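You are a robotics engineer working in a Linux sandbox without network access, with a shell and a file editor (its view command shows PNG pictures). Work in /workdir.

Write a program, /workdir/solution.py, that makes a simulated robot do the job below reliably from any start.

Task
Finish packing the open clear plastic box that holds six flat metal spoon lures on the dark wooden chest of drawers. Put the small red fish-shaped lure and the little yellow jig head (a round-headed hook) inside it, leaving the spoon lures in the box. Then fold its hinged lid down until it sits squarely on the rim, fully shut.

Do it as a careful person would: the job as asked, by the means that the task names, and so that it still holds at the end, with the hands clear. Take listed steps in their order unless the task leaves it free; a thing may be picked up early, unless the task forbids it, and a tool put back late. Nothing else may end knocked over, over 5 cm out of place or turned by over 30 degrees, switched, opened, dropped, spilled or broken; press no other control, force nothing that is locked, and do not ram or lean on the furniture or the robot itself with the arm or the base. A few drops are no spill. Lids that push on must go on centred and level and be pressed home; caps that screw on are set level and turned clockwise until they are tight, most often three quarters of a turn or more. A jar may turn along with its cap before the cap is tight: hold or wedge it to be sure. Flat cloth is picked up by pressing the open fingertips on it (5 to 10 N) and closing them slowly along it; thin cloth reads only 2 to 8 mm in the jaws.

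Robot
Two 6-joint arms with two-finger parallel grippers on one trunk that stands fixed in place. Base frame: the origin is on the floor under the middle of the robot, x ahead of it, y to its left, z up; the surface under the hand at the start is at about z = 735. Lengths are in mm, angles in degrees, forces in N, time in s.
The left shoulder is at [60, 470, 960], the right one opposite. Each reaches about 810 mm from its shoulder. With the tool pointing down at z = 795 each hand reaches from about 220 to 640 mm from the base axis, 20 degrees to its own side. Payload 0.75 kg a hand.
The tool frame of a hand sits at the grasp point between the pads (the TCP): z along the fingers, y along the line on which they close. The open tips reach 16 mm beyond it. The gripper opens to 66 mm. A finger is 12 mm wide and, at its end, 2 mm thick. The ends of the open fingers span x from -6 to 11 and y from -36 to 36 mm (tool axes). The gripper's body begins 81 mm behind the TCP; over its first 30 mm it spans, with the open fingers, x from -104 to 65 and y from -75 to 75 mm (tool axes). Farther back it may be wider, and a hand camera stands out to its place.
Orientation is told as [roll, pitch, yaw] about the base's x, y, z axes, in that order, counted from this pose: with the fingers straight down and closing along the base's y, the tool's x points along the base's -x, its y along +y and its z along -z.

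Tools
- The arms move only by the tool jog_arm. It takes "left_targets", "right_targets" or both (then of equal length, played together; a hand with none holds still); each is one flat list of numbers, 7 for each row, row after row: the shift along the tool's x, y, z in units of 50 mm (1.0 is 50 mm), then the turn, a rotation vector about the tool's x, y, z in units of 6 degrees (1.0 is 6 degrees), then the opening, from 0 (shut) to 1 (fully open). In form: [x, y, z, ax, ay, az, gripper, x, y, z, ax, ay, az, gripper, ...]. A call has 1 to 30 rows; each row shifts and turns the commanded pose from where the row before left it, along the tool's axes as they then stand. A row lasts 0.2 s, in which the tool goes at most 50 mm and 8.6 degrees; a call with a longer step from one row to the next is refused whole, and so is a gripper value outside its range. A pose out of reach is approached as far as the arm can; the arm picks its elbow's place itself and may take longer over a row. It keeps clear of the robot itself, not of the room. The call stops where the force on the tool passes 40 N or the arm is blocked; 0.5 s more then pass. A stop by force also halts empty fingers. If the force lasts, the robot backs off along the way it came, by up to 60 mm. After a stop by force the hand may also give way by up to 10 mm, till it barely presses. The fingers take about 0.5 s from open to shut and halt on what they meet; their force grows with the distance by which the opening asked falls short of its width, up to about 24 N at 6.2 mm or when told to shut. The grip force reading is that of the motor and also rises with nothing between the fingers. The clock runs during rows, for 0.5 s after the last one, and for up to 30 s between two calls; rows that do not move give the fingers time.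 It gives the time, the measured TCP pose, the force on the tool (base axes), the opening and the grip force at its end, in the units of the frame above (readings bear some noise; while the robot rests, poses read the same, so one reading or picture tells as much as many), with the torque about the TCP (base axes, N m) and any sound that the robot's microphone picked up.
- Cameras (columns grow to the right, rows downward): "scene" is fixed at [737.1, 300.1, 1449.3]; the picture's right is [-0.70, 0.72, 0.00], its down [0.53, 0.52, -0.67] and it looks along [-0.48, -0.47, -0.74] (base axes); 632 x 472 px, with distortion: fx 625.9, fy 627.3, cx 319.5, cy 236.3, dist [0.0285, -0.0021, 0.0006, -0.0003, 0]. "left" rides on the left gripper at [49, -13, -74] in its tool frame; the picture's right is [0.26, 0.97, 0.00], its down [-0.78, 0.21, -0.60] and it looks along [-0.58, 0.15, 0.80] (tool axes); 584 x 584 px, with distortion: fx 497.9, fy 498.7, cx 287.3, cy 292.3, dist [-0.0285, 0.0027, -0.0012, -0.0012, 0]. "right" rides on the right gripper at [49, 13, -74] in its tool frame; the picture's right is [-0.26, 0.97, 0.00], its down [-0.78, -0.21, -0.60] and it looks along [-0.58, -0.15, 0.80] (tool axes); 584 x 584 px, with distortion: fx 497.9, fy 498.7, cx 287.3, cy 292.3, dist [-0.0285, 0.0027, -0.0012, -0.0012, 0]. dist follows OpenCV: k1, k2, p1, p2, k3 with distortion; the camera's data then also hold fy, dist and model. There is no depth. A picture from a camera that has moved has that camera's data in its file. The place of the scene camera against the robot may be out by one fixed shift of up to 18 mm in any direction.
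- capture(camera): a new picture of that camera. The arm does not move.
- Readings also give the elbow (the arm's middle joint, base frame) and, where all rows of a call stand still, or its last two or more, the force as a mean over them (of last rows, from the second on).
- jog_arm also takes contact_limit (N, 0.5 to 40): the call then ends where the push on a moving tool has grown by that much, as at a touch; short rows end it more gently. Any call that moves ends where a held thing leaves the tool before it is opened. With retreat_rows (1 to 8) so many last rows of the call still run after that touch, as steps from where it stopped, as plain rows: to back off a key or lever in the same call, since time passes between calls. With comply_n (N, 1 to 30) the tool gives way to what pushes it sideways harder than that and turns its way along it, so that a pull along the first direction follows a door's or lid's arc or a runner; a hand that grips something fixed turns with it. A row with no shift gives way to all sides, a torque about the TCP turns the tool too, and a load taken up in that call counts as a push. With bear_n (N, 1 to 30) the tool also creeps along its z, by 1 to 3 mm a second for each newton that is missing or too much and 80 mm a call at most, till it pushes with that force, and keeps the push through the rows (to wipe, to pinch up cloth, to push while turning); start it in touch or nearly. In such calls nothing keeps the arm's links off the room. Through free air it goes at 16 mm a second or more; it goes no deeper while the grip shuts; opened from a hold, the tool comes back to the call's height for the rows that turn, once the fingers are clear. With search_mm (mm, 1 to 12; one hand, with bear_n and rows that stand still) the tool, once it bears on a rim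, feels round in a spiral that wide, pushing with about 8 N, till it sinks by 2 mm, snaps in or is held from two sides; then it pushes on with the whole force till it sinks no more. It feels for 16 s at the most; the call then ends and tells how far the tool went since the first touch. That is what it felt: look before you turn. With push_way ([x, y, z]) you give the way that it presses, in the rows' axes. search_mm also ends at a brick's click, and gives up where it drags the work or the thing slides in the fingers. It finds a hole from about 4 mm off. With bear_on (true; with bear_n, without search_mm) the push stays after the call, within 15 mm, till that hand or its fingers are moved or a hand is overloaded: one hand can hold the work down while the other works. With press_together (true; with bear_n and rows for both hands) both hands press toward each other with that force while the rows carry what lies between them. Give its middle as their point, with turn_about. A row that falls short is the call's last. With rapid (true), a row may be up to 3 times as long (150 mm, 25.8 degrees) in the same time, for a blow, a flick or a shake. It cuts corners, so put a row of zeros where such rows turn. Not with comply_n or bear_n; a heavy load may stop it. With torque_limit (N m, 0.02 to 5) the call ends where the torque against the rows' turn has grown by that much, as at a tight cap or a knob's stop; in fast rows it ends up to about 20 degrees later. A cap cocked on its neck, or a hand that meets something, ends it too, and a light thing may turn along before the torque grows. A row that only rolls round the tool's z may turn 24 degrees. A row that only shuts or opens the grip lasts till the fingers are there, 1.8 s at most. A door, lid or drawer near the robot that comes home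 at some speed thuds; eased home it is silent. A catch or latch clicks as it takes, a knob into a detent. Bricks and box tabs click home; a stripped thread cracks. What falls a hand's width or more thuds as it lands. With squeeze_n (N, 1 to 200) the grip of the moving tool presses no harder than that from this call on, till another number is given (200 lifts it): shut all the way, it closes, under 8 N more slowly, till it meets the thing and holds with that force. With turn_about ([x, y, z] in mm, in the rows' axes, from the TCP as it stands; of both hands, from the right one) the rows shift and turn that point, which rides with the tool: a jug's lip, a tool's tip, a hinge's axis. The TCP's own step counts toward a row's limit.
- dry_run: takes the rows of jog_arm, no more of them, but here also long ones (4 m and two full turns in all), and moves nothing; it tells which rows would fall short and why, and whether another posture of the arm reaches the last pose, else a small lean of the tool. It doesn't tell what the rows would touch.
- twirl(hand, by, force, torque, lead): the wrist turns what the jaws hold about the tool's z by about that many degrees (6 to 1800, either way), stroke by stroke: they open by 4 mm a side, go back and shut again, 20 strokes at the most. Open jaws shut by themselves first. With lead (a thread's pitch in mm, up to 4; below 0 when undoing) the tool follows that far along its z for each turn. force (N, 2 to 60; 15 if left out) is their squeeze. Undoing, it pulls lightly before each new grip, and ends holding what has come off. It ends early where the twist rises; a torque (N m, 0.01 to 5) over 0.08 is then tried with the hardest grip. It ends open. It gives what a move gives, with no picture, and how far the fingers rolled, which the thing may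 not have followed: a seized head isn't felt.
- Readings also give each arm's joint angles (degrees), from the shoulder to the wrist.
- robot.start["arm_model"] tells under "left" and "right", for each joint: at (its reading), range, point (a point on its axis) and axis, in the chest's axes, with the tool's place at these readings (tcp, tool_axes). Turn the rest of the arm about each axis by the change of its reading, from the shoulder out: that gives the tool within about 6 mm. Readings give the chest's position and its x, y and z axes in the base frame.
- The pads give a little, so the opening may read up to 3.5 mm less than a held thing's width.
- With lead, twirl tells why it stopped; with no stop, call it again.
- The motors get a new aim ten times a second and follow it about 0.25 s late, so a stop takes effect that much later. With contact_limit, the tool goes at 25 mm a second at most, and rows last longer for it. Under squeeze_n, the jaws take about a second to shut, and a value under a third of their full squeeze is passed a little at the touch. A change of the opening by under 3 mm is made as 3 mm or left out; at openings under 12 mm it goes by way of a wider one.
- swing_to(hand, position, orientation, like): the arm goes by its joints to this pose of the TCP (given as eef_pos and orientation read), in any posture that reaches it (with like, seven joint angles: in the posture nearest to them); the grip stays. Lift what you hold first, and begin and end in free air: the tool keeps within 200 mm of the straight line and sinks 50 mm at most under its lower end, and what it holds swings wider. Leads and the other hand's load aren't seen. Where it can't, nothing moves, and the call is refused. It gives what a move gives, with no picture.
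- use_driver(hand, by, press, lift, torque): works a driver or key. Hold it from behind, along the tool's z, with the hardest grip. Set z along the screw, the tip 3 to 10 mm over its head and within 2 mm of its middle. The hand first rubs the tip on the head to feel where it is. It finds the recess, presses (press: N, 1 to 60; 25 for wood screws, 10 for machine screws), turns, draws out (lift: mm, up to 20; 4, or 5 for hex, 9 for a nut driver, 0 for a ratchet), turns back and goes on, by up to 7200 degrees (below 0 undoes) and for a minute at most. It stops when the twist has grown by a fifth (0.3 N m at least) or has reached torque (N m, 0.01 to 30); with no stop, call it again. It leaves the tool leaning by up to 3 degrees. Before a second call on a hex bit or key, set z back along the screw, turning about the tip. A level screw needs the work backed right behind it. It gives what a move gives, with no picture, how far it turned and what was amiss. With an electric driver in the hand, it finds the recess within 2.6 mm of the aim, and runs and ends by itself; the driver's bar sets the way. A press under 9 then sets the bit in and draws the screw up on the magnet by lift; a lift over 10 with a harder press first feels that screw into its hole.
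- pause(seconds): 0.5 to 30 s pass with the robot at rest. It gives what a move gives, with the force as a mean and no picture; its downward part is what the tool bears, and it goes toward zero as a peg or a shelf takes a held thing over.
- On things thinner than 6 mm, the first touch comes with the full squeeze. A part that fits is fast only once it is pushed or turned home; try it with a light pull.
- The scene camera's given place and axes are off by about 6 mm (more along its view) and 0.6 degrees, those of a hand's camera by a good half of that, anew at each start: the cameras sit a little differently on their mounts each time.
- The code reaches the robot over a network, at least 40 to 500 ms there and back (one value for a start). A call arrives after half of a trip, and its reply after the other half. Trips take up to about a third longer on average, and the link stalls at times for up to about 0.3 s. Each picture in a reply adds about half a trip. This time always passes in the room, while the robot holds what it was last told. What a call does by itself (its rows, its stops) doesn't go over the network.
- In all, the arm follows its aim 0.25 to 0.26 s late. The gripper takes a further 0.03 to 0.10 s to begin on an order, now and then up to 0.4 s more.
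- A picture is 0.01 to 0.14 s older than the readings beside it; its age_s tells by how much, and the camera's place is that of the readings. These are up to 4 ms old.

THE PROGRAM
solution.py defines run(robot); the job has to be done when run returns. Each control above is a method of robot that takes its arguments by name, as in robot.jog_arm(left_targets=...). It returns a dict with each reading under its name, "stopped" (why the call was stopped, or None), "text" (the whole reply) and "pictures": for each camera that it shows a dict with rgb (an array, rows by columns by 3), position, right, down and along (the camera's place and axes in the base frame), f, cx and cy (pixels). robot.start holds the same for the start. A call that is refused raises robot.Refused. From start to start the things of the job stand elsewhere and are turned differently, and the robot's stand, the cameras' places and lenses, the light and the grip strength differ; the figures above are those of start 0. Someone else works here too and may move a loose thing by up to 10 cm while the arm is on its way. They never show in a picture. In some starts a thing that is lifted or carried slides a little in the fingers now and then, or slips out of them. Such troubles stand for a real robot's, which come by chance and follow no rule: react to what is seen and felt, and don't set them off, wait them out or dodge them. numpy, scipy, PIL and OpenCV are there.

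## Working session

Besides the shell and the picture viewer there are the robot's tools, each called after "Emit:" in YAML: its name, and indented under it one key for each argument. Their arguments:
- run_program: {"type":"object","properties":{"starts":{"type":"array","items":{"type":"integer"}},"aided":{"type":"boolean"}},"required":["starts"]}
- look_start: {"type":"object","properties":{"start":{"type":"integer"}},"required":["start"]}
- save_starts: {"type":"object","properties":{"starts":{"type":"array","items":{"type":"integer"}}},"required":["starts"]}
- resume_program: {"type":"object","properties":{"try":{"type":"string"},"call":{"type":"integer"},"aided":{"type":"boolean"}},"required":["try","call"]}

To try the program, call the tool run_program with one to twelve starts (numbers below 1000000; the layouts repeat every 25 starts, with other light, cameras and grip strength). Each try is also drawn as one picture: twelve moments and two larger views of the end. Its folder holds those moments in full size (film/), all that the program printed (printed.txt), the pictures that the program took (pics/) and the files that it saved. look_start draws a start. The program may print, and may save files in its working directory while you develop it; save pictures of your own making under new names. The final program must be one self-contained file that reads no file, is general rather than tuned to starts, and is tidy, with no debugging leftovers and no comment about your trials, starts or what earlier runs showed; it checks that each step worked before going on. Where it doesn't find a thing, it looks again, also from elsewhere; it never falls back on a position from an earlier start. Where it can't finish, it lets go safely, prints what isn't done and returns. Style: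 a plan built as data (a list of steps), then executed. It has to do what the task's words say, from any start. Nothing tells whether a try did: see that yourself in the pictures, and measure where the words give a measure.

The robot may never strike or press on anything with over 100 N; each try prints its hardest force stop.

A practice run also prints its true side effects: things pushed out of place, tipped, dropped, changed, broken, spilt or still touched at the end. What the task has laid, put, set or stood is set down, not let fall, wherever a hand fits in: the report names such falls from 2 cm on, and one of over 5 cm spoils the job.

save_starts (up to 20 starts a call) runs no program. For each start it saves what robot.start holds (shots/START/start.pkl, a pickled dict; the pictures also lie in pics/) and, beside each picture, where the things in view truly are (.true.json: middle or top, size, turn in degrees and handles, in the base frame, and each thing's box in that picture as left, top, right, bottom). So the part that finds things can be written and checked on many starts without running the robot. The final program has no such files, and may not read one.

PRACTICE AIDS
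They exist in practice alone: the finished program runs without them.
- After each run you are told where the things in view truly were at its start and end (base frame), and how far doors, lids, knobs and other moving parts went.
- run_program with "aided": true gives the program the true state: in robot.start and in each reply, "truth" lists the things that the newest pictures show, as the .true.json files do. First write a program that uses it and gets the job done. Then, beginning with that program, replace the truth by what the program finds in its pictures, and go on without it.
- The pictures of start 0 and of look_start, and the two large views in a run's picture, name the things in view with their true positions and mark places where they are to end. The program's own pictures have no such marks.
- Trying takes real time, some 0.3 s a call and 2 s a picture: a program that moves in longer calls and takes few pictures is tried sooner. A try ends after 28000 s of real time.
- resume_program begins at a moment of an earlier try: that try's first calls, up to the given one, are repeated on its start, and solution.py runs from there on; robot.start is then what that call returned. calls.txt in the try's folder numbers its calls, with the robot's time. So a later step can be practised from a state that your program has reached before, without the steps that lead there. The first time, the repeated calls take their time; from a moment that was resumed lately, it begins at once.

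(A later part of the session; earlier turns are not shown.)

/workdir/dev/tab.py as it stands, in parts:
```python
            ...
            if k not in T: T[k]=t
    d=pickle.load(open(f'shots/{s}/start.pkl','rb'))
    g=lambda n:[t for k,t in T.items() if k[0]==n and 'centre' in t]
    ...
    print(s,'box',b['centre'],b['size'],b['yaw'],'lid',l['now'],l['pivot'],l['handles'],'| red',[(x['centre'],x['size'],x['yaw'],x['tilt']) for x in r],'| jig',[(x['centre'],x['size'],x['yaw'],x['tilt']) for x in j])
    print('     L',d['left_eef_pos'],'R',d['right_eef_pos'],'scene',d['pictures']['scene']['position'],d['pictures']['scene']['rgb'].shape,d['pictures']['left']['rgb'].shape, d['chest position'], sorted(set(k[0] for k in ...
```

```bash
cd /workdir; cat > dev/mont.py <<'E'
import pickle,numpy as np,cv2,sys
def sheet(starts,out):
    rows=[]
    for s in starts:
        d=pickle.load(open(f'shots/{s}/start.pkl','rb'))
        ims=[]
        for c in ('scene','right','left'):
            im=d['pictures'][c]['rgb'][:,:,::-1].copy()
            h=480; im=cv2.resize(im,(int(im.shape[1]*h/im.shape[0]),h),interpolation=cv2.INTER_AREA)
            cv2.putText(im,f'{s} {c}',(5,20),0,0.7,(0,255,255),2)
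            ims.append(im)
        r=np.hstack(ims); 
        r=np.pad(r,((0,0),(0,max(0,1700-r.shape[1])),(0,0)))[:,:1700]
        rows.append(r)
    cv2.imwrite(out,np.vstack(rows))
for i in range(0,27,3): sheet(range(i,i+3),f'view/m{i}.jpg')
E
python3 dev/mont.py
```

```text
(no output)
```

View /workdir/view/m0.jpg

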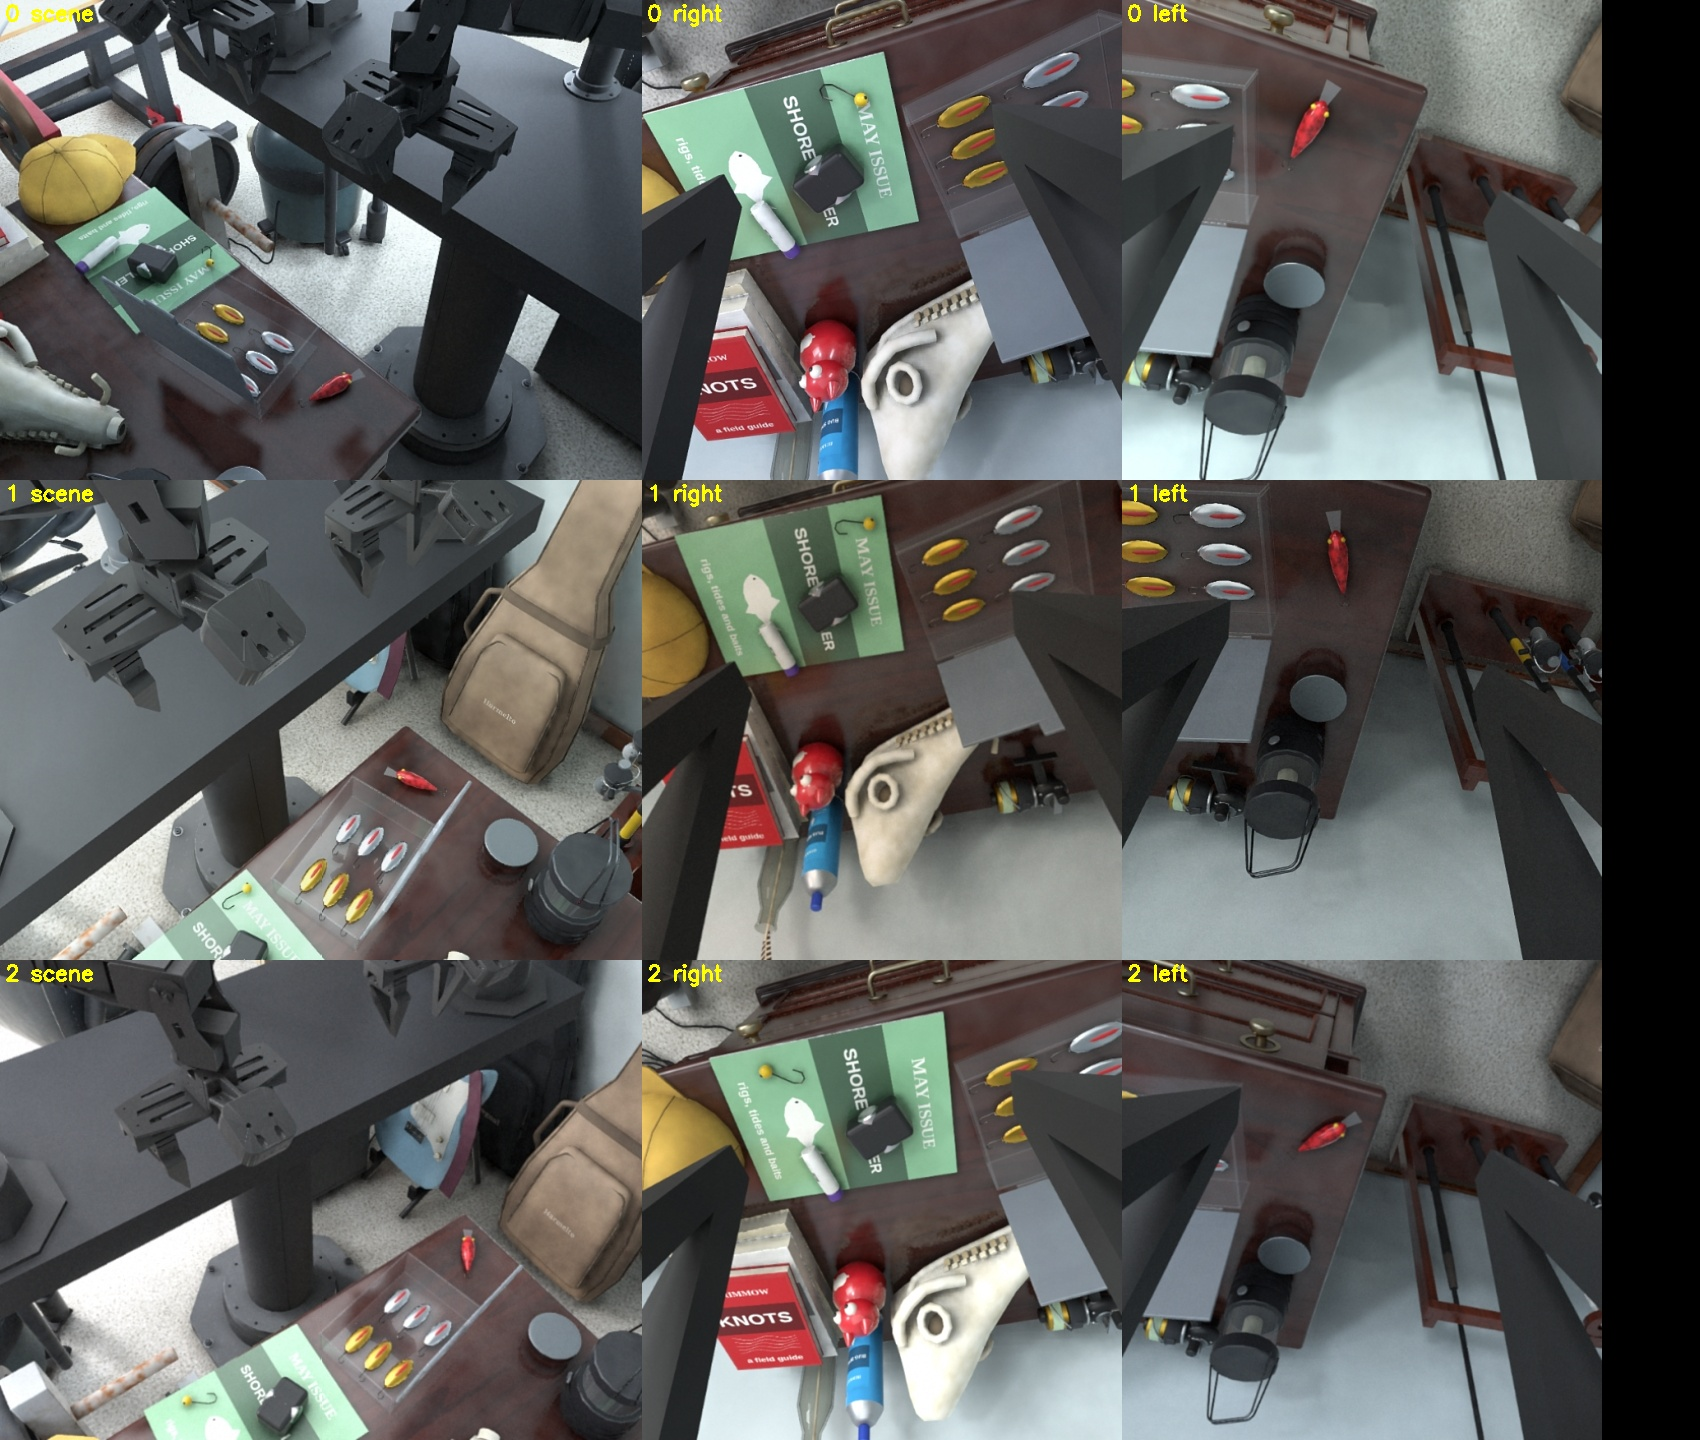

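View /workdir/view/m3.jpg

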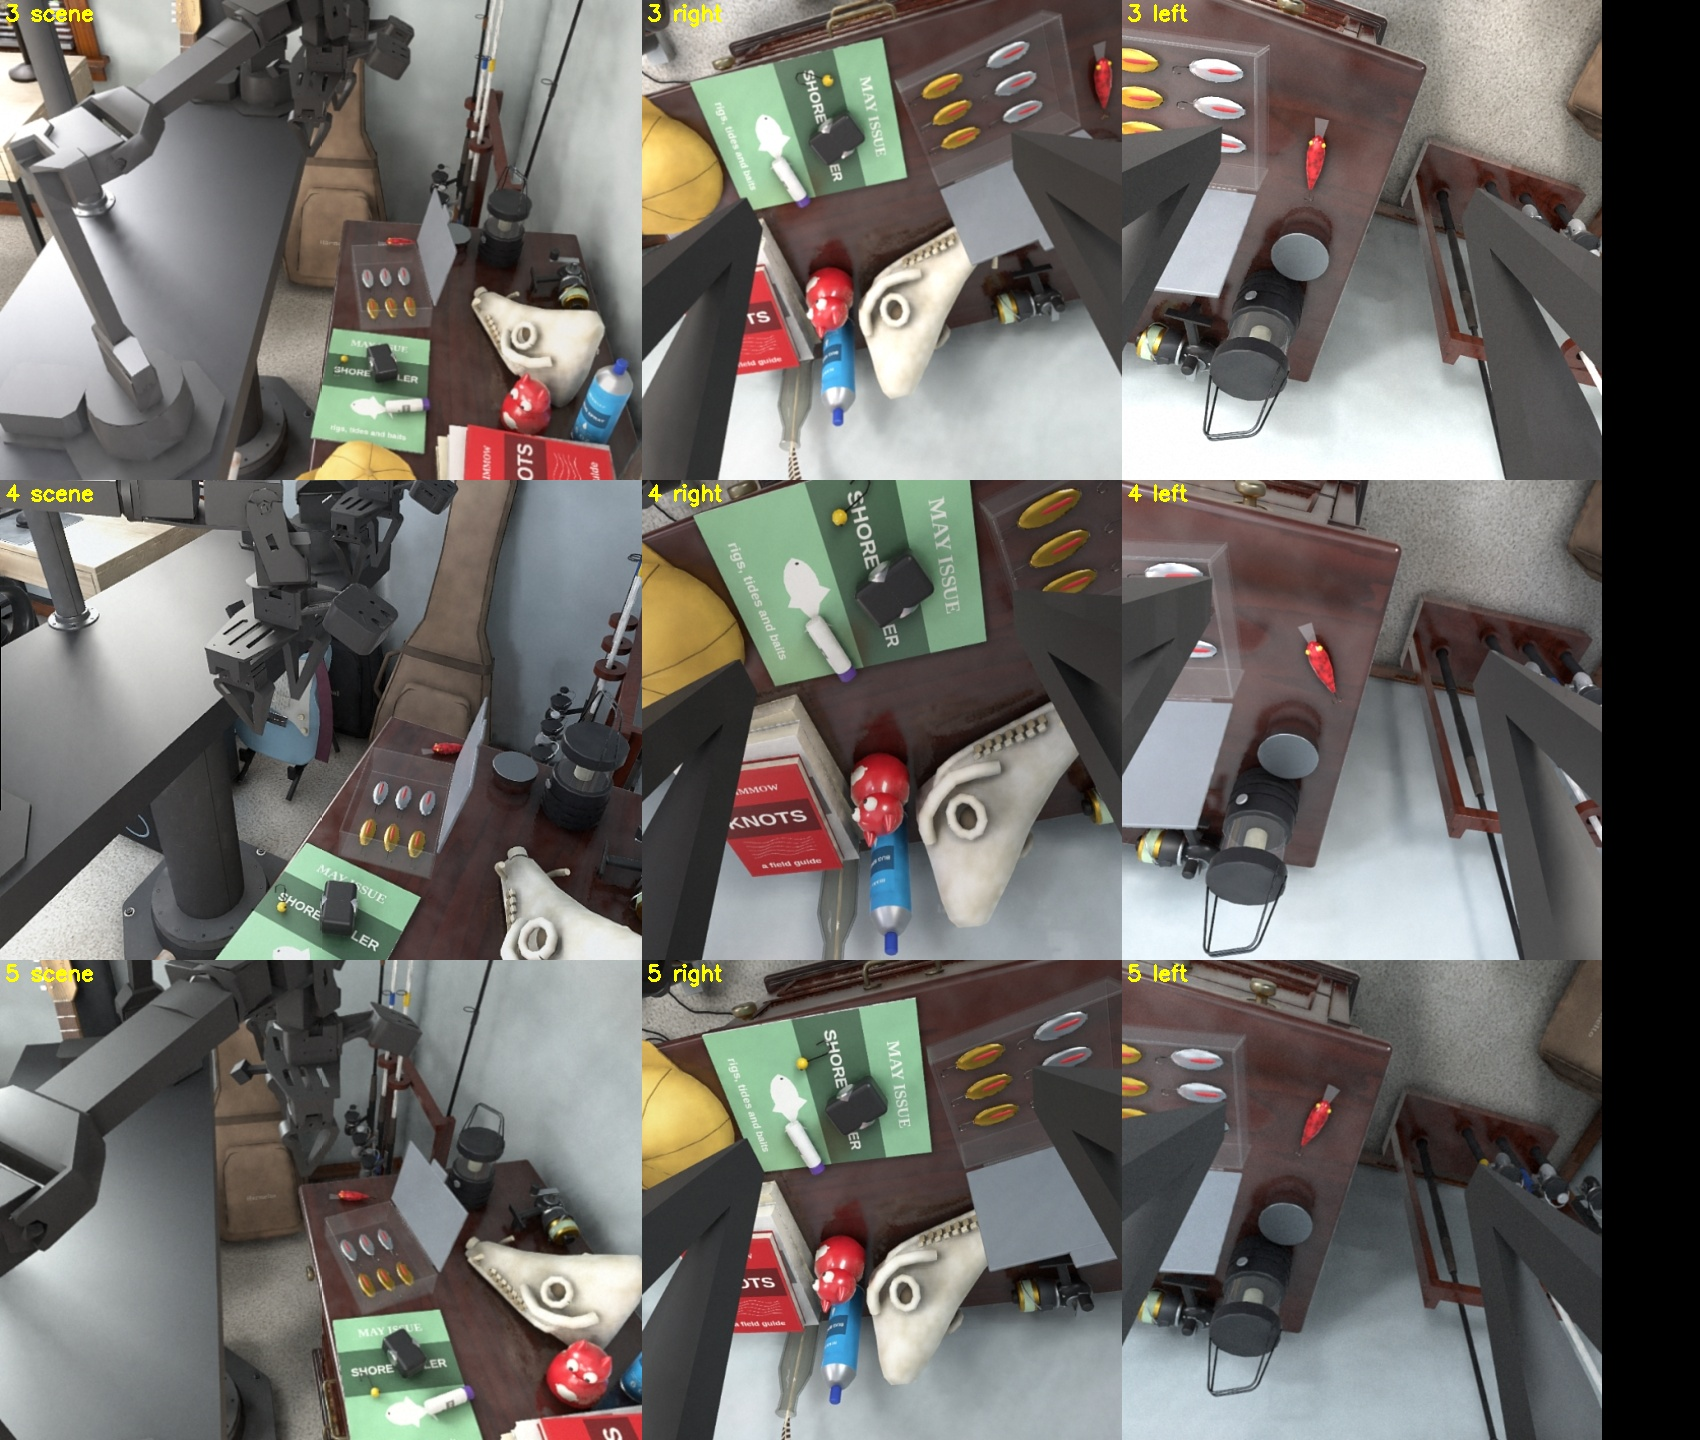

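View /workdir/view/m6.jpg

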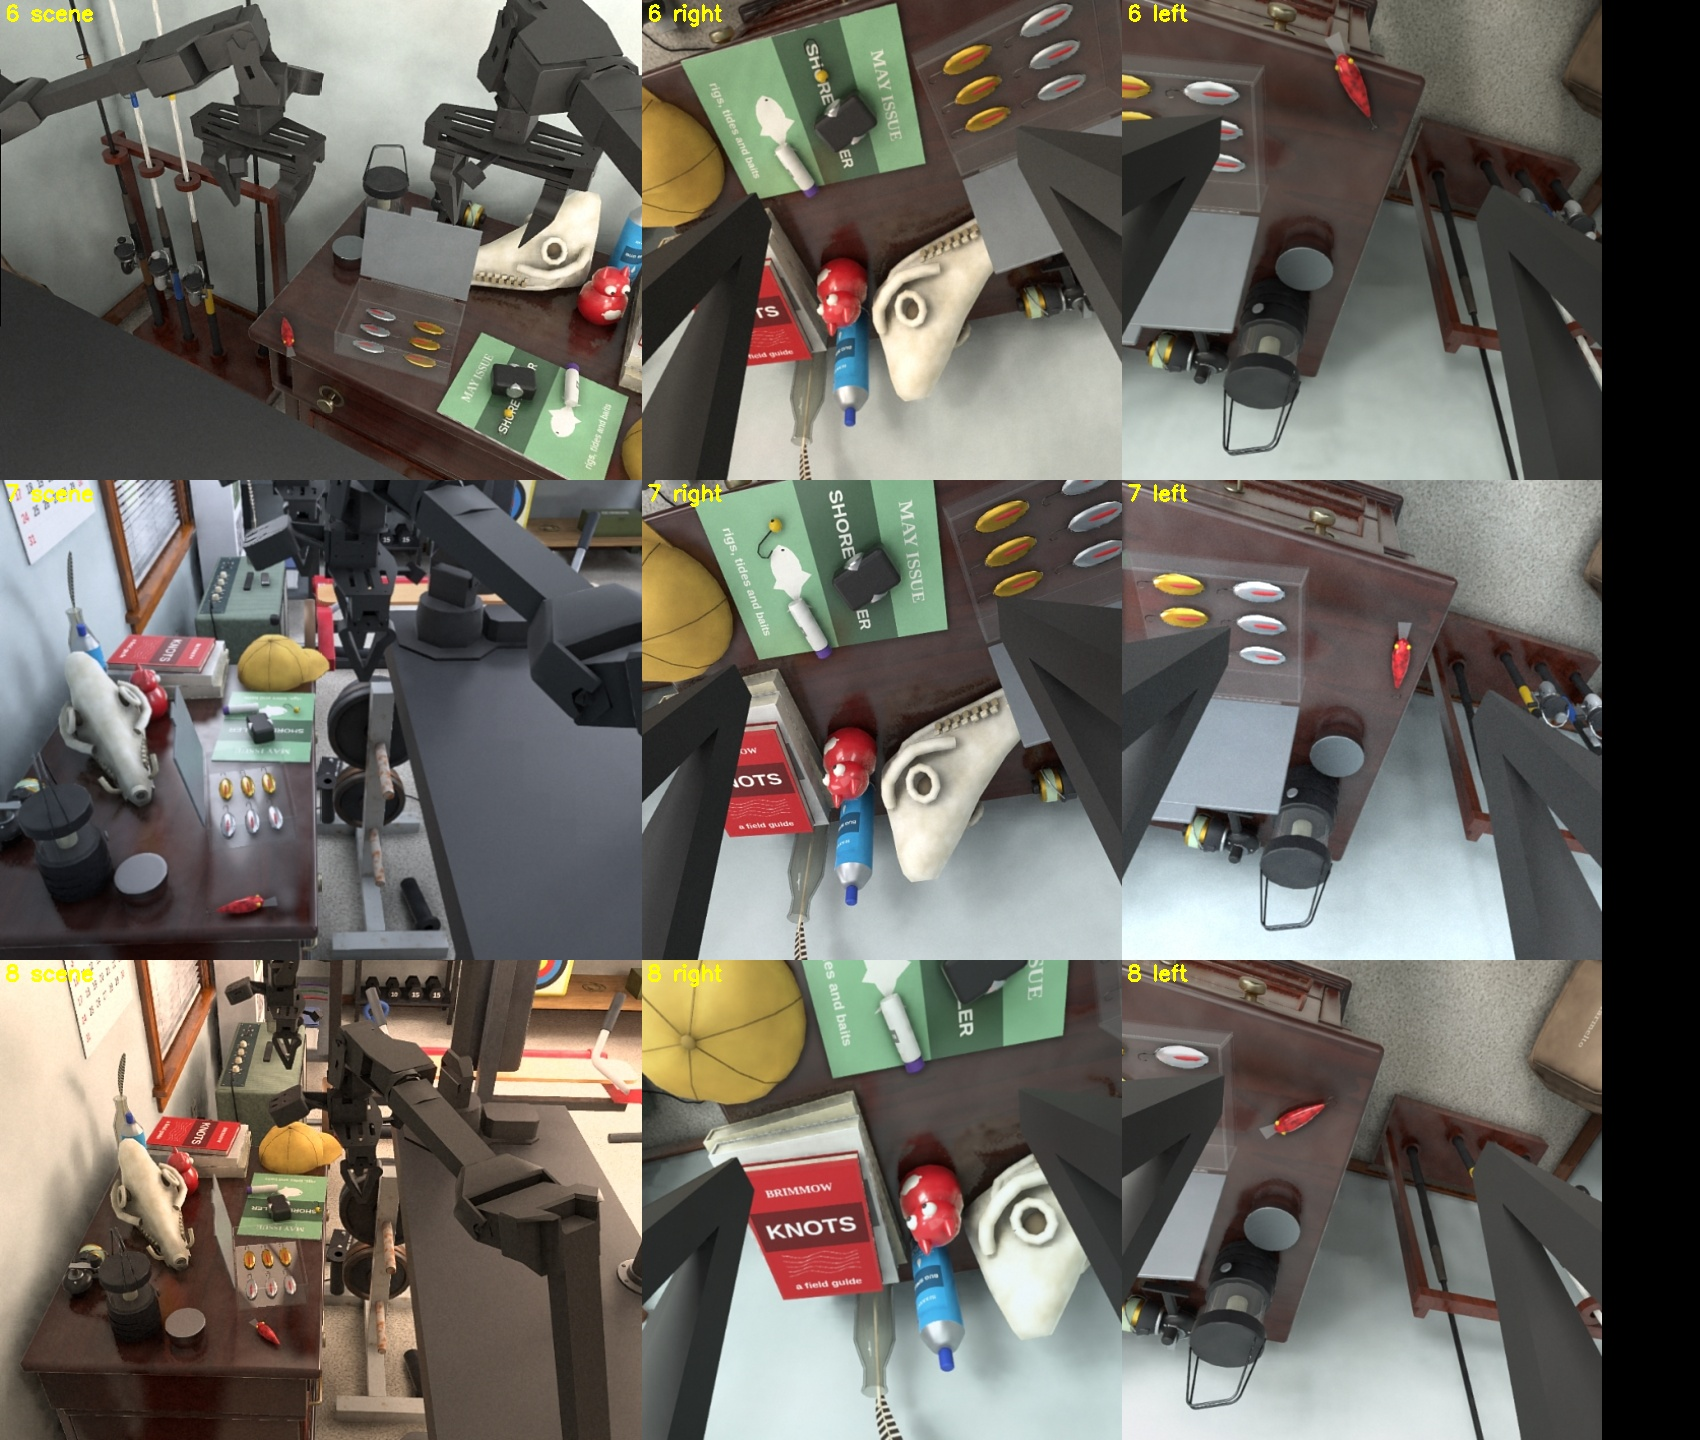

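```bash
cd /workdir; cat > dev/crop.py <<'E'
import pickle,numpy as np,cv2,sys
def ld(s,c): return pickle.load(open(f'shots/{s}/start.pkl','rb'))['pictures'][c]['rgb'][:,:,::-1].copy()
a=cv2.resize(ld(3,'right')[0:340,200:584],None,fx=2.3,fy=2.3,interpolation=cv2.INTER_CUBIC)
b=cv2.resize(ld(6,'scene')[170:430,250:544],(a.shape[1],a.shape[0]),interpolation=cv2.INTER_CUBIC)
c=cv2.resize(ld(7,'left')[60:440,0:430],(a.shape[1],a.shape[0]),interpolation=cv2.INTER_CUBIC)
d=cv2.resize(ld(1,'scene')[230:472,200:474],(a.shape[1],a.shape[0]),interpolation=cv2.INTER_CUBIC)
cv2.imwrite('view/a.jpg',np.vstack([np.hstack([a,b]),np.hstack([c,d])]))
E
python3 dev/crop.py
```

```text
(no output)
```

View /workdir/view/a.jpg

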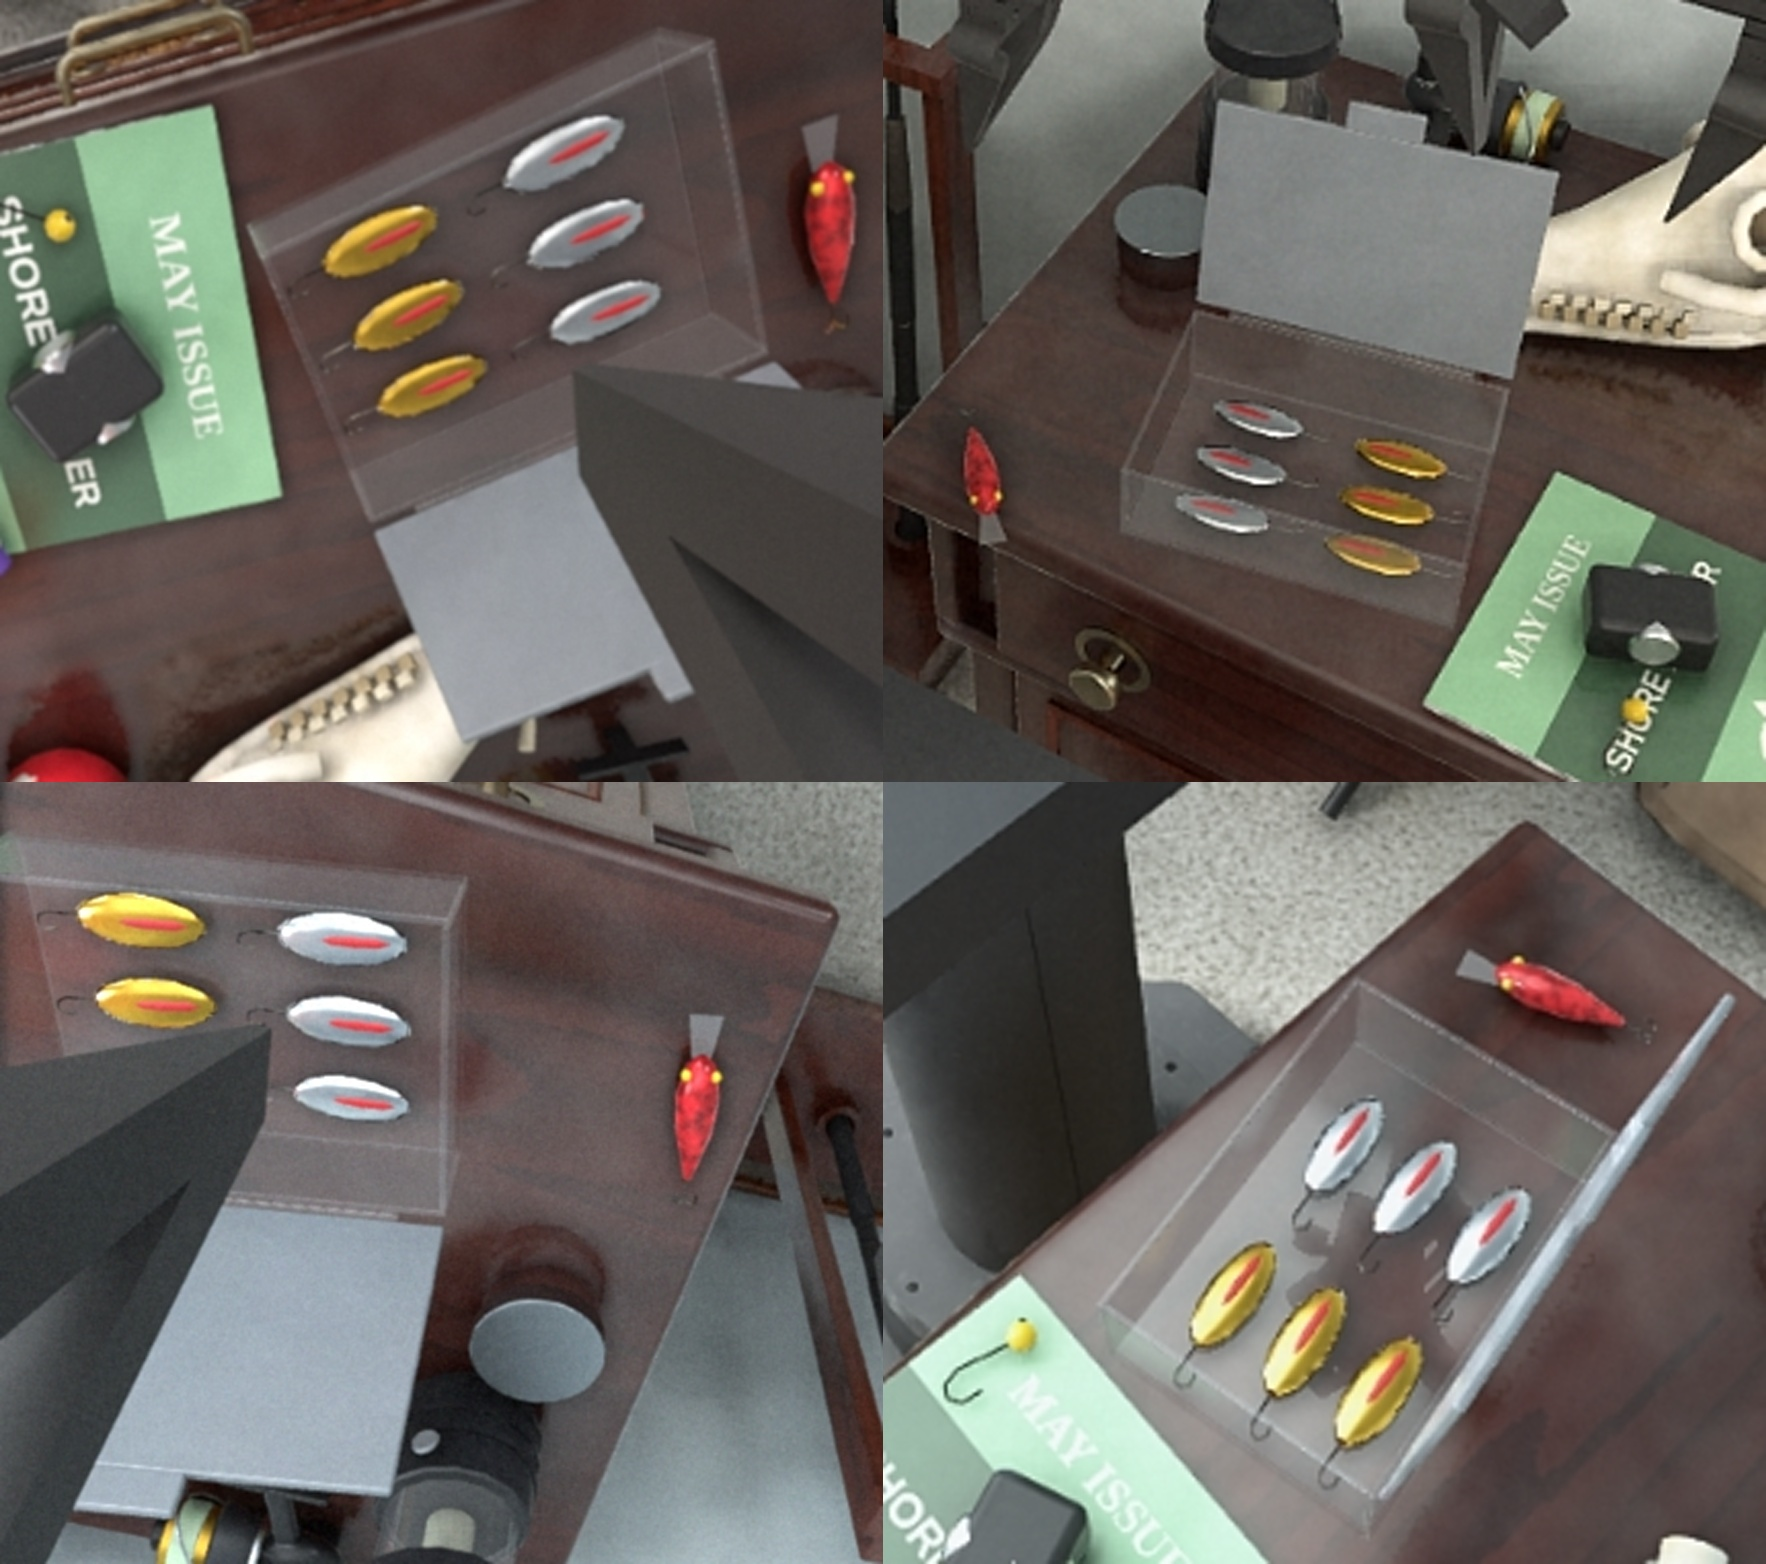

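```bash
cd /workdir; cat > solution.py <<'E'
import numpy as np, pickle, time
from scipy.spatial.transform import Rotation as Rot
def run(robot):
    log=[]
    def show(tag,r,h='left'):
        print(tag,r['clock'],r[h+'_eef_pos'],r[h+'_orientation'],r[h+'_force'],r[h+'_width'],r[h+'_grasp_force'],r[h+'_joint angles'],r['stopped'],list(r.get('pictures',{})))
        log.append((tag,r))
    print([a for a in dir(robot) if not a.startswith('_')])
    show('start',robot.start)
    r=robot.jog_arm(left_targets=[0,0,0,0,0,0,1]); show('zero',r); print(r['text']); print(r.keys())
    for i in range(3):
        r=robot.jog_arm(left_targets=[0,0,0,0,0,0,1]); show('zero',r)
    for i in range(2):
        r=robot.jog_arm(left_targets=[0,0,.5,0,0,0,1]*2); show('z+50',r)
    r=robot.pause(seconds=1); show('pause',r); print(r['text'])
    for i in range(2):
        r=robot.jog_arm(left_targets=[0,0,-.5,0,0,0,1]*2); show('z-50',r)
    for i in range(8):
        r=robot.jog_arm(left_targets=[0,0,.04,0,0,0,1]); show('z+2',r)
    for i in range(8):
        r=robot.jog_arm(left_targets=[0,0,-.04,0,0,0,1]); show('z-2',r)
    for i in range(8):
        r=robot.jog_arm(left_targets=[0,.04,0,0,0,0,1]); show('y+2',r)
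    for i in range(8):
        r=robot.jog_arm(left_targets=[0,-.04,0,0,0,0,1]); show('y-2',r)
    for i in range(6):
        r=robot.jog_arm(left_targets=[.04,0,0,0,0,0,1]); show('x+2',r)
    for i in range(6):
        r=robot.jog_arm(left_targets=[-.04,0,0,0,0,0,1]); show('x-2',r)
    r=robot.capture(camera='left'); print(r['text']); print(r.keys())
    r=robot.dry_run(left_targets=[0,0,4,0,0,0,1,-8,0,0,0,0,0,1]); print(r['text']); print(r.keys())
    r=robot.jog_arm(left_targets=[0,0,0,0,0,0,0],right_targets=[0,0,0,0,0,0,0]); show('shut',r)
    r=robot.jog_arm(left_targets=[0,0,0,0,0,0,.5],right_targets=[0,0,0,0,0,0,0.5]); show('half',r)
    r=robot.swing_to(hand='left',position=[330,0,950],orientation=[0,0,0]); show('swing',r); print(r['text'])
    r=robot.jog_arm(left_targets=[0,0,0,0,0,0,1]); show('zero',r)
    pickle.dump(log,open('log.pkl','wb'))
E
```

```text
(no output)
```

Emit:
run_program:
  starts: [0]
  aided: true

```text
start 0: the program ran to its end; ended at 57 s after 59 calls; force stops 0; side effects: none; picture: runs/003_start0/film.png
truly, at the start (base frame, mm): red crankbait middle [444.0, 38.0, 744.0], turned -15.0 degrees; clear lure box top [485.0, -90.0, 738.0], turned -80.0 degrees; yellow jig head middle [414.0, -236.0, 744.0], turned -132.0 degrees; clear lure box lid middle [561.0, -77.0, 853.0], turned to 100.0 degrees (shut 0.0, open 110.0); line counter middle [480.0, -270.0, 754.0], turned 20.0 degrees; gold spoon lure middle [458.0, -136.0, 741.0], turned -80.0 degrees; silver spoon lure middle [443.0, -57.0, 741.0], turned -79.0 degrees; clear lure box middle [485.0, -90.0, 760.0], turned -80.0 degrees; gold spoon lure middle [492.0, -129.0, 741.0], turned -77.0 degrees; fishing magazine middle [470.0, -305.0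, 737.0], turned -3.0 degrees; silver spoon lure middle [478.0, -50.0, 741.0], turned -81.0 degrees; gold spoon lure middle [526.0, -123.0, 741.0], turned -81.0 degrees; silver spoon lure middle [513.0, -44.0, 741.0], turned -83.0 degrees; lip balm middle [523.0, -344.0, 747.0], turned -114.0 degrees; split shot tin lid middle [610.0, 65.0, 761.0], turned 0.0 degrees; split shot tin middle [610.0, 65.0, 750.0], turned 0.0 degrees
truly, at the end (base frame, mm): red crankbait middle [444.0, 38.0, 744.0], turned -15.0 degrees; clear lure box top [485.0, -90.0, 738.0], turned -80.0 degrees; yellow jig head middle [414.0, -236.0, 744.0], turned -132.0 degrees; clear lure box lid middle [561.0, -77.0, 853.0], turned to 100.0 degrees (shut 0.0, open 110.0); silver spoon lure middle [443.0, -57.0, 741.0], turned -79.0 degrees; silver spoon lure middle [478.0, -50.0, 741.0], turned -81.0 degrees; clear lure box middle [485.0, -90.0, 760.0], turned -80.0 degrees; gold spoon lure middle [458.0, -136.0, 741.0], turned -80.0 degrees; silver spoon lure middle [513.0, -44.0, 741.0], turned -83.0 degrees; gold spoon lure middle [492.0, -129.0, 741.0], turned -77.0 degrees; line counter middle [480.0, -270.0, 754.0], turned 20.0 degrees; fishing magazine middle [470.0, -305.0, 737.0], turned -3.0 degrees; split shot tin lid middle [610.0, 65.0, 761.0], turned 0.0 degrees; split shot tin middle [610.0, 65.0, 750.0], turned 0.0 degrees; lip balm middle [523.0, -344.0, 747.0], turned -114.0 degrees; camping lantern power button middle [661.0, 23.0, 791.0], slid to -0.0 (shut 0.0, open 3.0)
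truly, parts that move: clear lure box lid turns from 0 (shut) to 110 (open) degrees: 100 at the start, 100 to 100 on the way, 100 at the end; camping lantern power button slides from 0 (shut) to 3 (open) mm: -0 at the start, -0 to -0 on the way, -0 at the end
 98.3, 55.5] None []
x+2 44.6 [342.0, 55.9, 1020.5] [1.1, 0.8, -0.1] [11.9, -16.7, 8.3] 66.0 0.1 [55.8, 31.5, 0.0, 51.6, 0.1, 98.2, 55.6] None []
x+2 45.5 [339.2, 55.8, 1016.1] [1.5, 1.0, -0.2] [15.2, -21.1, 7.4] 66.0 0.1 [56.0, 31.5, 0.0, 52.5, 0.1, 97.8, 55.8] None []
x-2 46.5 [338.7, 55.5, 1016.2] [1.5, 1.0, -0.2] [2.4, -4.0, -2.4] 66.0 0.1 [56.1, 31.5, 0.0, 52.5, 0.1, 97.8, 55.8] None []
x-2 47.4 [340.6, 55.3, 1018.8] [1.2, 0.8, -0.1] [-8.9, 12.0, -9.8] 66.0 0.0 [55.9, 31.5, 0.0, 52.0, 0.1, 97.9, 55.8] None []
x-2 48.4 [342.2, 56.3, 1020.0] [1.1, 0.8, 0.0] [-9.2, 12.8, -9.5] 66.0 0.0 [55.7, 31.5, 0.0, 51.8, 0.1, 98.0, 55.6] None []
x-2 49.3 [344.0, 56.1, 1023.3] [0.7, 0.5, 0.0] [-13.2, 16.8, -11.2] 66.0 0.0 [55.5, 31.5, 0.0, 51.2, 0.1, 98.3, 55.5] None []
x-2 50.2 [345.9, 56.7, 1026.1] [0.5, 0.4, 0.0] [-14.4, 20.1, -11.4] 66.0 0.1 [55.3, 31.5, 0.0, 50.6, 0.1, 98.5, 55.3] None []
x-2 51.2 [348.0, 56.8, 1027.8] [0.3, 0.2, 0.0] [-13.6, 19.1, -10.2] 66.0 0.1 [55.1, 31.7, 0.0, 49.9, 0.1, 98.8, 55.1] None []
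taken
dict_keys(['stopped', 'text', 'taken', 'truth', 'pictures'])
left hand would fall short: row 2 (row 2: joint 2 at its end (1 is at the shoulder); short by 252.0 mm and 0.0 degrees; no clear posture reaches the last pose from here)
dict_keys(['stopped', 'text', 'left hand would fall short', 'truth', 'pictures'])
shut 53.2 [349.0, 57.0, 1028.0] [0.4, 0.1, 0.0] [-8.0, 12.3, -3.7] 0.0 18.5 [55.1, 31.8, 0.0, 49.8, -0.1, 98.8, 55.0] None []
half 54.4 [349.0, 56.9, 1027.9] [0.3, 0.2, 0.0] [-8.5, 12.1, -4.6] 33.0 0.0 [55.0, 31.8, 0.0, 49.8, 0.0, 98.8, 55.0] None []
swing 55.5 [328.6, 4.0, 942.6] [1.3, 0.7, -0.1] [-12.2, 22.3, -4.4] 33.0 0.0 [60.0, 41.4, 0.0, 49.3, 0.0, 90.8, 59.9] None []
clock: 55.5
left_eef_pos: [328.6, 4.0, 942.6]
left_orientation: [1.3, 0.7, -0.1]
left_force: [-12.2, 22.3, -4.4]
left_torque: [0.36, 0.22, -0.03]
left_width: 33.0
left_grasp_force: 0.0
left_joint angles: [60.0, 41.4, 0.0, 49.3, 0.0, 90.8, 59.9]
left_elbow: [180.9, 260.0, 1146.0]
right_eef_pos: [366.8, -201.6, 1025.8]
right_orientation: [-0.3, 0.5, 0.2]
right_force: [-1.4, -1.9, -2.9]
right_torque: [0.22, -0.34, -0.01]
right_width: 33.0
right_grasp_force: 0.0
right_joint angles: [41.1, 9.9, 0.0, 83.9, 0.1, 86.8, 40.9]
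right_elbow: [142.9, -396.9, 1245.0]
chest position: [-0.1, 0.0, 960.0]
chest axes: [[1.0, 0.0, 0.0], [0.0, 1.0, 0.0], [0.0, 0.0, 1.0]]
zero 56.6 [329.1, 3.2, 942.2] [1.1, 0.5, 0.0] [-9.1, 14.8, -1.8] 66.0 0.0 [60.1, 41.5, 0.0, 49.2, 0.0, 90.6, 60.0] None []
```

```bash
cd /workdir; ls runs/003_start0 runs/003_start0/pics | head -40; cut -c1-220 runs/003_start0/printed.txt | head -85; head -5 runs/003_start0/calls.txt
```

```text
runs/003_start0:
calls.txt
film
film.png
log.pkl
pics
printed.txt
solution.py

runs/003_start0/pics:
000_left.json
000_left.png
000_right.json
000_right.png
000_scene.json
000_scene.png
063_left.json
063_left.png
['Refused', 'start']
start 0.0 [349.8, 56.1, 1023.7] [0.7, 0.5, -0.1] [-0.3, -0.5, 0.5] 66.0 0.1 [55.0, 32.5, 0.0, 49.4, 0.0, 99.1, 54.9] None ['scene', 'right', 'left']
zero 0.8 [350.3, 56.4, 1023.8] [0.8, 0.4, -0.1] [-2.1, 2.9, -2.8] 66.0 0.1 [55.0, 32.5, 0.0, 49.4, -0.1, 99.1, 54.9] None []
clock: 0.8
left_eef_pos: [350.3, 56.4, 1023.8]
left_orientation: [0.8, 0.4, -0.1]
left_force: [-2.1, 2.9, -2.8]
left_mean force: [-1.9, 2.96, -2.21]
left_torque: [-0.16, -0.03, -0.01]
left_width: 66.0
left_grasp_force: 0.1
left_joint angles: [55.0, 32.5, 0.0, 49.4, -0.1, 99.1, 54.9]
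left_elbow: [180.9, 296.8, 1181.0]
right_eef_pos: [366.5, -201.7, 1026.3]
right_orientation: [-0.3, 0.4, 0.2]
right_force: [-1.6, -1.6, -1.9]
right_mean force: [-2.19, -1.59, -2.27]
right_torque: [0.23, -0.31, -0.04]
right_width: 66.0
right_grasp_force: 0.1
right_joint angles: [41.2, 9.8, 0.0, 83.8, 0.1, 86.8, 40.9]
right_elbow: [142.9, -398.0, 1245.0]
left joints allow a turn about the tool's z of: [230.0, -120.0]
chest position: [-0.1, 0.0, 960.0]
chest axes: [[1.0, 0.0, 0.0], [0.0, 1.0, 0.0], [0.0, 0.0, 1.0]]
dict_keys(['stopped', 'text', 'clock', 'left_eef_pos', 'left_orientation', 'left_force', 'left_mean force', 'left_torque', 'left_width', 'left_grasp_force', 'left_joint angles', 'left_elbow', 'right_eef_pos', 'right_orie
zero 1.8 [350.3, 56.4, 1023.8] [0.8, 0.4, -0.1] [-1.6, 2.8, -2.9] 66.0 0.0 [55.0, 32.5, 0.0, 49.4, -0.1, 99.1, 54.9] None []
zero 2.7 [350.3, 56.3, 1023.9] [0.8, 0.4, -0.1] [-1.1, 2.6, -0.8] 66.0 0.1 [55.0, 32.5, 0.0, 49.3, -0.1, 99.1, 54.9] None []
zero 3.6 [350.3, 56.3, 1023.9] [0.8, 0.4, -0.1] [-1.1, 2.1, -2.0] 66.0 0.0 [55.0, 32.5, 0.0, 49.3, -0.1, 99.1, 54.9] None []
z+50 4.7 [349.7, 55.5, 970.5] [1.2, 0.8, -0.1] [11.2, -16.4, 4.0] 66.0 0.0 [55.1, 32.4, 0.0, 59.7, 0.0, 89.4, 54.9] None []
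z+50 5.8 [349.5, 55.4, 930.9] [0.3, 0.1, -0.2] [3.9, -6.4, 6.1] 66.0 0.1 [55.1, 32.4, 0.0, 67.4, 0.0, 80.6, 54.9] None []
pause 7.6 [349.5, 55.6, 929.7] [0.2, 0.1, -0.2] [2.9, -6.4, 5.0] 66.0 0.1 [55.1, 32.4, 0.0, 67.6, 0.0, 80.3, 54.9] None []
clock: 7.6
left_eef_pos: [349.5, 55.6, 929.7]
left_orientation: [0.2, 0.1, -0.2]
left_force: [2.9, -6.4, 5.0]
left_mean force: [3.78, -5.89, 5.81]
left_torque: [0.34, 0.17, -0.03]
left_width: 66.0
left_grasp_force: 0.1
left_joint angles: [55.1, 32.4, 0.0, 67.6, 0.0, 80.3, 54.9]
left_elbow: [180.9, 296.8, 1181.0]
right_eef_pos: [366.5, -201.8, 1026.6]
right_orientation: [-0.3, 0.4, 0.2]
right_force: [-1.5, -0.3, -1.4]
right_mean force: [-1.36, -0.79, -1.48]
right_torque: [0.09, -0.21, 0.01]
right_width: 66.0
right_grasp_force: 0.1
right_joint angles: [41.1, 9.8, 0.0, 83.8, 0.1, 86.9, 40.9]
right_elbow: [142.9, -398.0, 1245.0]
chest position: [-0.1, 0.0, 960.0]
chest axes: [[1.0, 0.0, 0.0], [0.0, 1.0, 0.0], [0.0, 0.0, 1.0]]
z-50 8.7 [349.1, 56.8, 964.2] [1.5, 1.0, -0.1] [-5.4, 8.3, -8.0] 66.0 0.1 [55.0, 32.4, 0.0, 60.9, 0.0, 88.5, 54.9] None []
z-50 9.9 [349.8, 56.4, 1021.5] [0.8, 0.6, -0.1] [-11.2, 16.2, -9.5] 66.0 0.2 [55.0, 32.5, 0.0, 49.8, 0.0, 98.7, 54.9] None []
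z+2 10.8 [349.8, 56.2, 1023.4] [0.8, 0.5, -0.1] [-2.3, 3.6, -0.7] 66.0 0.0 [55.0, 32.5, 0.0, 49.4, 0.0, 99.1, 54.9] None []
z+2 11.8 [350.1, 55.5, 1021.0] [0.7, 0.5, -0.1] [9.9, -12.9, 8.6] 66.0 0.2 [55.0, 32.5, 0.0, 49.9, 0.0, 98.5, 54.9] None []
z+2 12.7 [350.0, 55.9, 1017.9] [0.8, 0.5, -0.1] [6.7, -9.2, 6.5] 66.0 0.2 [55.0, 32.5, 0.0, 50.5, 0.0, 98.0, 54.9] None []
z+2 13.6 [349.8, 55.8, 1015.3] [0.9, 0.6, -0.1] [9.5, -13.6, 9.1] 66.0 0.1 [55.0, 32.5, 0.0, 51.0, 0.0, 97.6, 54.9] None []
z+2 14.6 [350.1, 55.6, 1013.1] [0.9, 0.6, -0.1] [10.0, -13.9, 8.0] 66.0 0.0 [55.0, 32.5, 0.0, 51.5, 0.0, 97.2, 54.9] None []
z+2 15.6 [350.4, 55.3, 1011.2] [0.8, 0.5, -0.1] [10.2, -14.8, 7.3] 66.0 0.0 [55.0, 32.5, 0.0, 51.8, 0.0, 96.7, 54.9] None []
z+2 16.7 [350.1, 55.3, 1008.3] [0.9, 0.6, -0.1] [8.4, -14.3, 8.4] 66.0 0.1 [55.0, 32.4, 0.0, 52.4, 0.0, 96.2, 54.9] None []
z+2 17.6 [349.9, 55.9, 1005.1] [1.1, 0.7, -0.1] [11.4, -16.6, 7.2] 66.0 0.1 [55.0, 32.4, 0.0, 53.1, 0.0, 95.8, 54.9] None []
z-2 18.5 [349.9, 55.9, 1005.0] [1.1, 0.7, -0.1] [-1.5, 0.9, -2.7] 66.0 0.0 [55.0, 32.4, 0.0, 53.1, 0.0, 95.8, 54.9] None []
z-2 19.4 [349.5, 56.3, 1005.6] [1.2, 0.9, -0.1] [-7.9, 12.2, -10.0] 66.0 0.0 [55.0, 32.4, 0.0, 53.0, 0.0, 96.1, 54.9] None []
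z-2 20.4 [349.5, 56.5, 1009.5] [1.2, 0.8, -0.1] [-8.5, 12.6, -9.9] 66.0 0.1 [55.0, 32.4, 0.0, 52.3, 0.0, 96.7, 54.9] None []
z-2 21.3 [349.5, 56.6, 1009.9] [1.2, 0.8, -0.1] [-6.9, 7.9, -7.1] 66.0 0.1 [55.0, 32.4, 0.0, 52.2, 0.0, 96.8, 54.9] None []
z-2 22.2 [349.4, 56.9, 1011.8] [1.3, 0.9, -0.1] [-8.9, 12.8, -8.1] 66.0 0.0 [55.0, 32.4, 0.0, 51.8, 0.0, 97.3, 54.9] None []
z-2 23.1 [349.4, 56.8, 1015.4] [1.1, 0.8, -0.1] [-9.8, 13.2, -10.0] 66.0 0.0 [55.0, 32.4, 0.0, 51.2, 0.0, 97.8, 54.9] None []
z-2 24.1 [349.6, 56.4, 1019.8] [0.9, 0.6, 0.0] [-10.7, 15.6, -10.8] 66.0 0.1 [55.0, 32.4, 0.0, 50.3, 0.0, 98.4, 54.9] None []
z-2 25.0 [349.5, 56.8, 1020.5] [1.0, 0.7, 0.0] [-10.4, 14.8, -10.5] 66.0 0.0 [55.0, 32.4, 0.0, 50.1, 0.0, 98.6, 54.9] None []
y+2 25.9 [349.5, 56.8, 1020.7] [0.9, 0.7, 0.0] [3.0, -5.6, 0.8] 66.0 0.0 [55.0, 32.4, 0.0, 50.1, 0.0, 98.7, 54.9] None []
y+2 26.9 [349.6, 58.3, 1018.4] [1.3, 0.9, 0.0] [13.1, -18.5, 8.0] 66.0 0.1 [54.9, 32.4, 0.0, 50.6, 0.0, 98.6, 54.8] None []
y+2 27.8 [350.0, 59.8, 1015.7] [1.5, 1.1, 0.0] [15.6, -22.9, 7.7] 66.0 0.1 [54.7, 32.4, 0.0, 51.2, 0.0, 98.4, 54.7] None []
y+2 28.7 [349.5, 61.9, 1013.5] [1.7, 1.2, 0.0] [16.8, -23.3, 8.5] 66.0 0.2 [54.6, 31.9, 0.0, 52.3, 0.0, 97.9, 54.5] None []
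y+2 29.6 [349.6, 64.5, 1013.2] [1.8, 1.3, 0.0] [16.0, -22.5, 6.5] 66.0 0.0 [54.5, 31.4, 0.0, 53.3, 0.0, 97.5, 54.4] None []
y+2 30.6 [349.6, 65.7, 1013.3] [1.8, 1.3, -0.1] [16.8, -23.2, 8.5] 66.0 0.1 [54.4, 31.2, 0.0, 53.6, 0.0, 97.4, 54.3] None []
y+2 31.5 [350.2, 67.7, 1013.4] [1.8, 1.3, -0.1] [15.5, -23.2, 7.5] 66.0 0.0 [54.2, 30.8, 0.0, 54.3, 0.0, 97.1, 54.0] None []
y+2 32.4 [349.7, 70.0, 1014.1] [1.7, 1.2, -0.1] [15.3, -22.9, 8.5] 66.0 0.1 [54.1, 30.1, 0.0, 55.3, 0.0, 96.7, 54.0] None []
y-2 33.3 [350.1, 70.2, 1014.3] [1.6, 1.2, 0.0] [-1.4, 0.9, -5.7] 66.0 0.1 [54.0, 30.1, 0.0, 55.3, 0.0, 96.7, 53.9] None []
y-2 34.2 [350.3, 69.1, 1017.0] [1.3, 1.0, -0.1] [-6.5, 10.8, -8.7] 66.0 0.0 [54.1, 30.1, 0.0, 54.8, 0.0, 96.8, 53.9] None []
y-2 35.4 [349.6, 67.4, 1020.1] [1.0, 0.7, -0.2] [-8.1, 12.7, -10.1] 66.0 0.0 [54.3, 30.1, 0.0, 54.2, 0.0, 97.0, 54.0] None []
y-2 36.3 [349.9, 66.2, 1024.8] [0.6, 0.5, -0.2] [-11.5, 18.2, -10.7] 66.0 0.1 [54.3, 30.1, 0.0, 53.3, 0.0, 97.4, 54.1] None []
y-2 37.2 [349.5, 64.7, 1027.7] [0.3, 0.3, -0.2] [-15.1, 20.1, -11.2] 66.0 0.0 [54.5, 30.1, 0.0, 52.7, 0.1, 97.6, 54.2] None []
y-2 38.1 [349.8, 61.9, 1028.5] [0.3, 0.2, -0.2] [-14.0, 20.6, -10.8] 66.0 0.0 [54.6, 30.8, 0.0, 51.4, 0.1, 98.2, 54.4] None []
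1 0.8 s jog_arm
2 1.8 s jog_arm
3 2.7 s jog_arm
4 3.6 s jog_arm
5 4.7 s jog_arm
```

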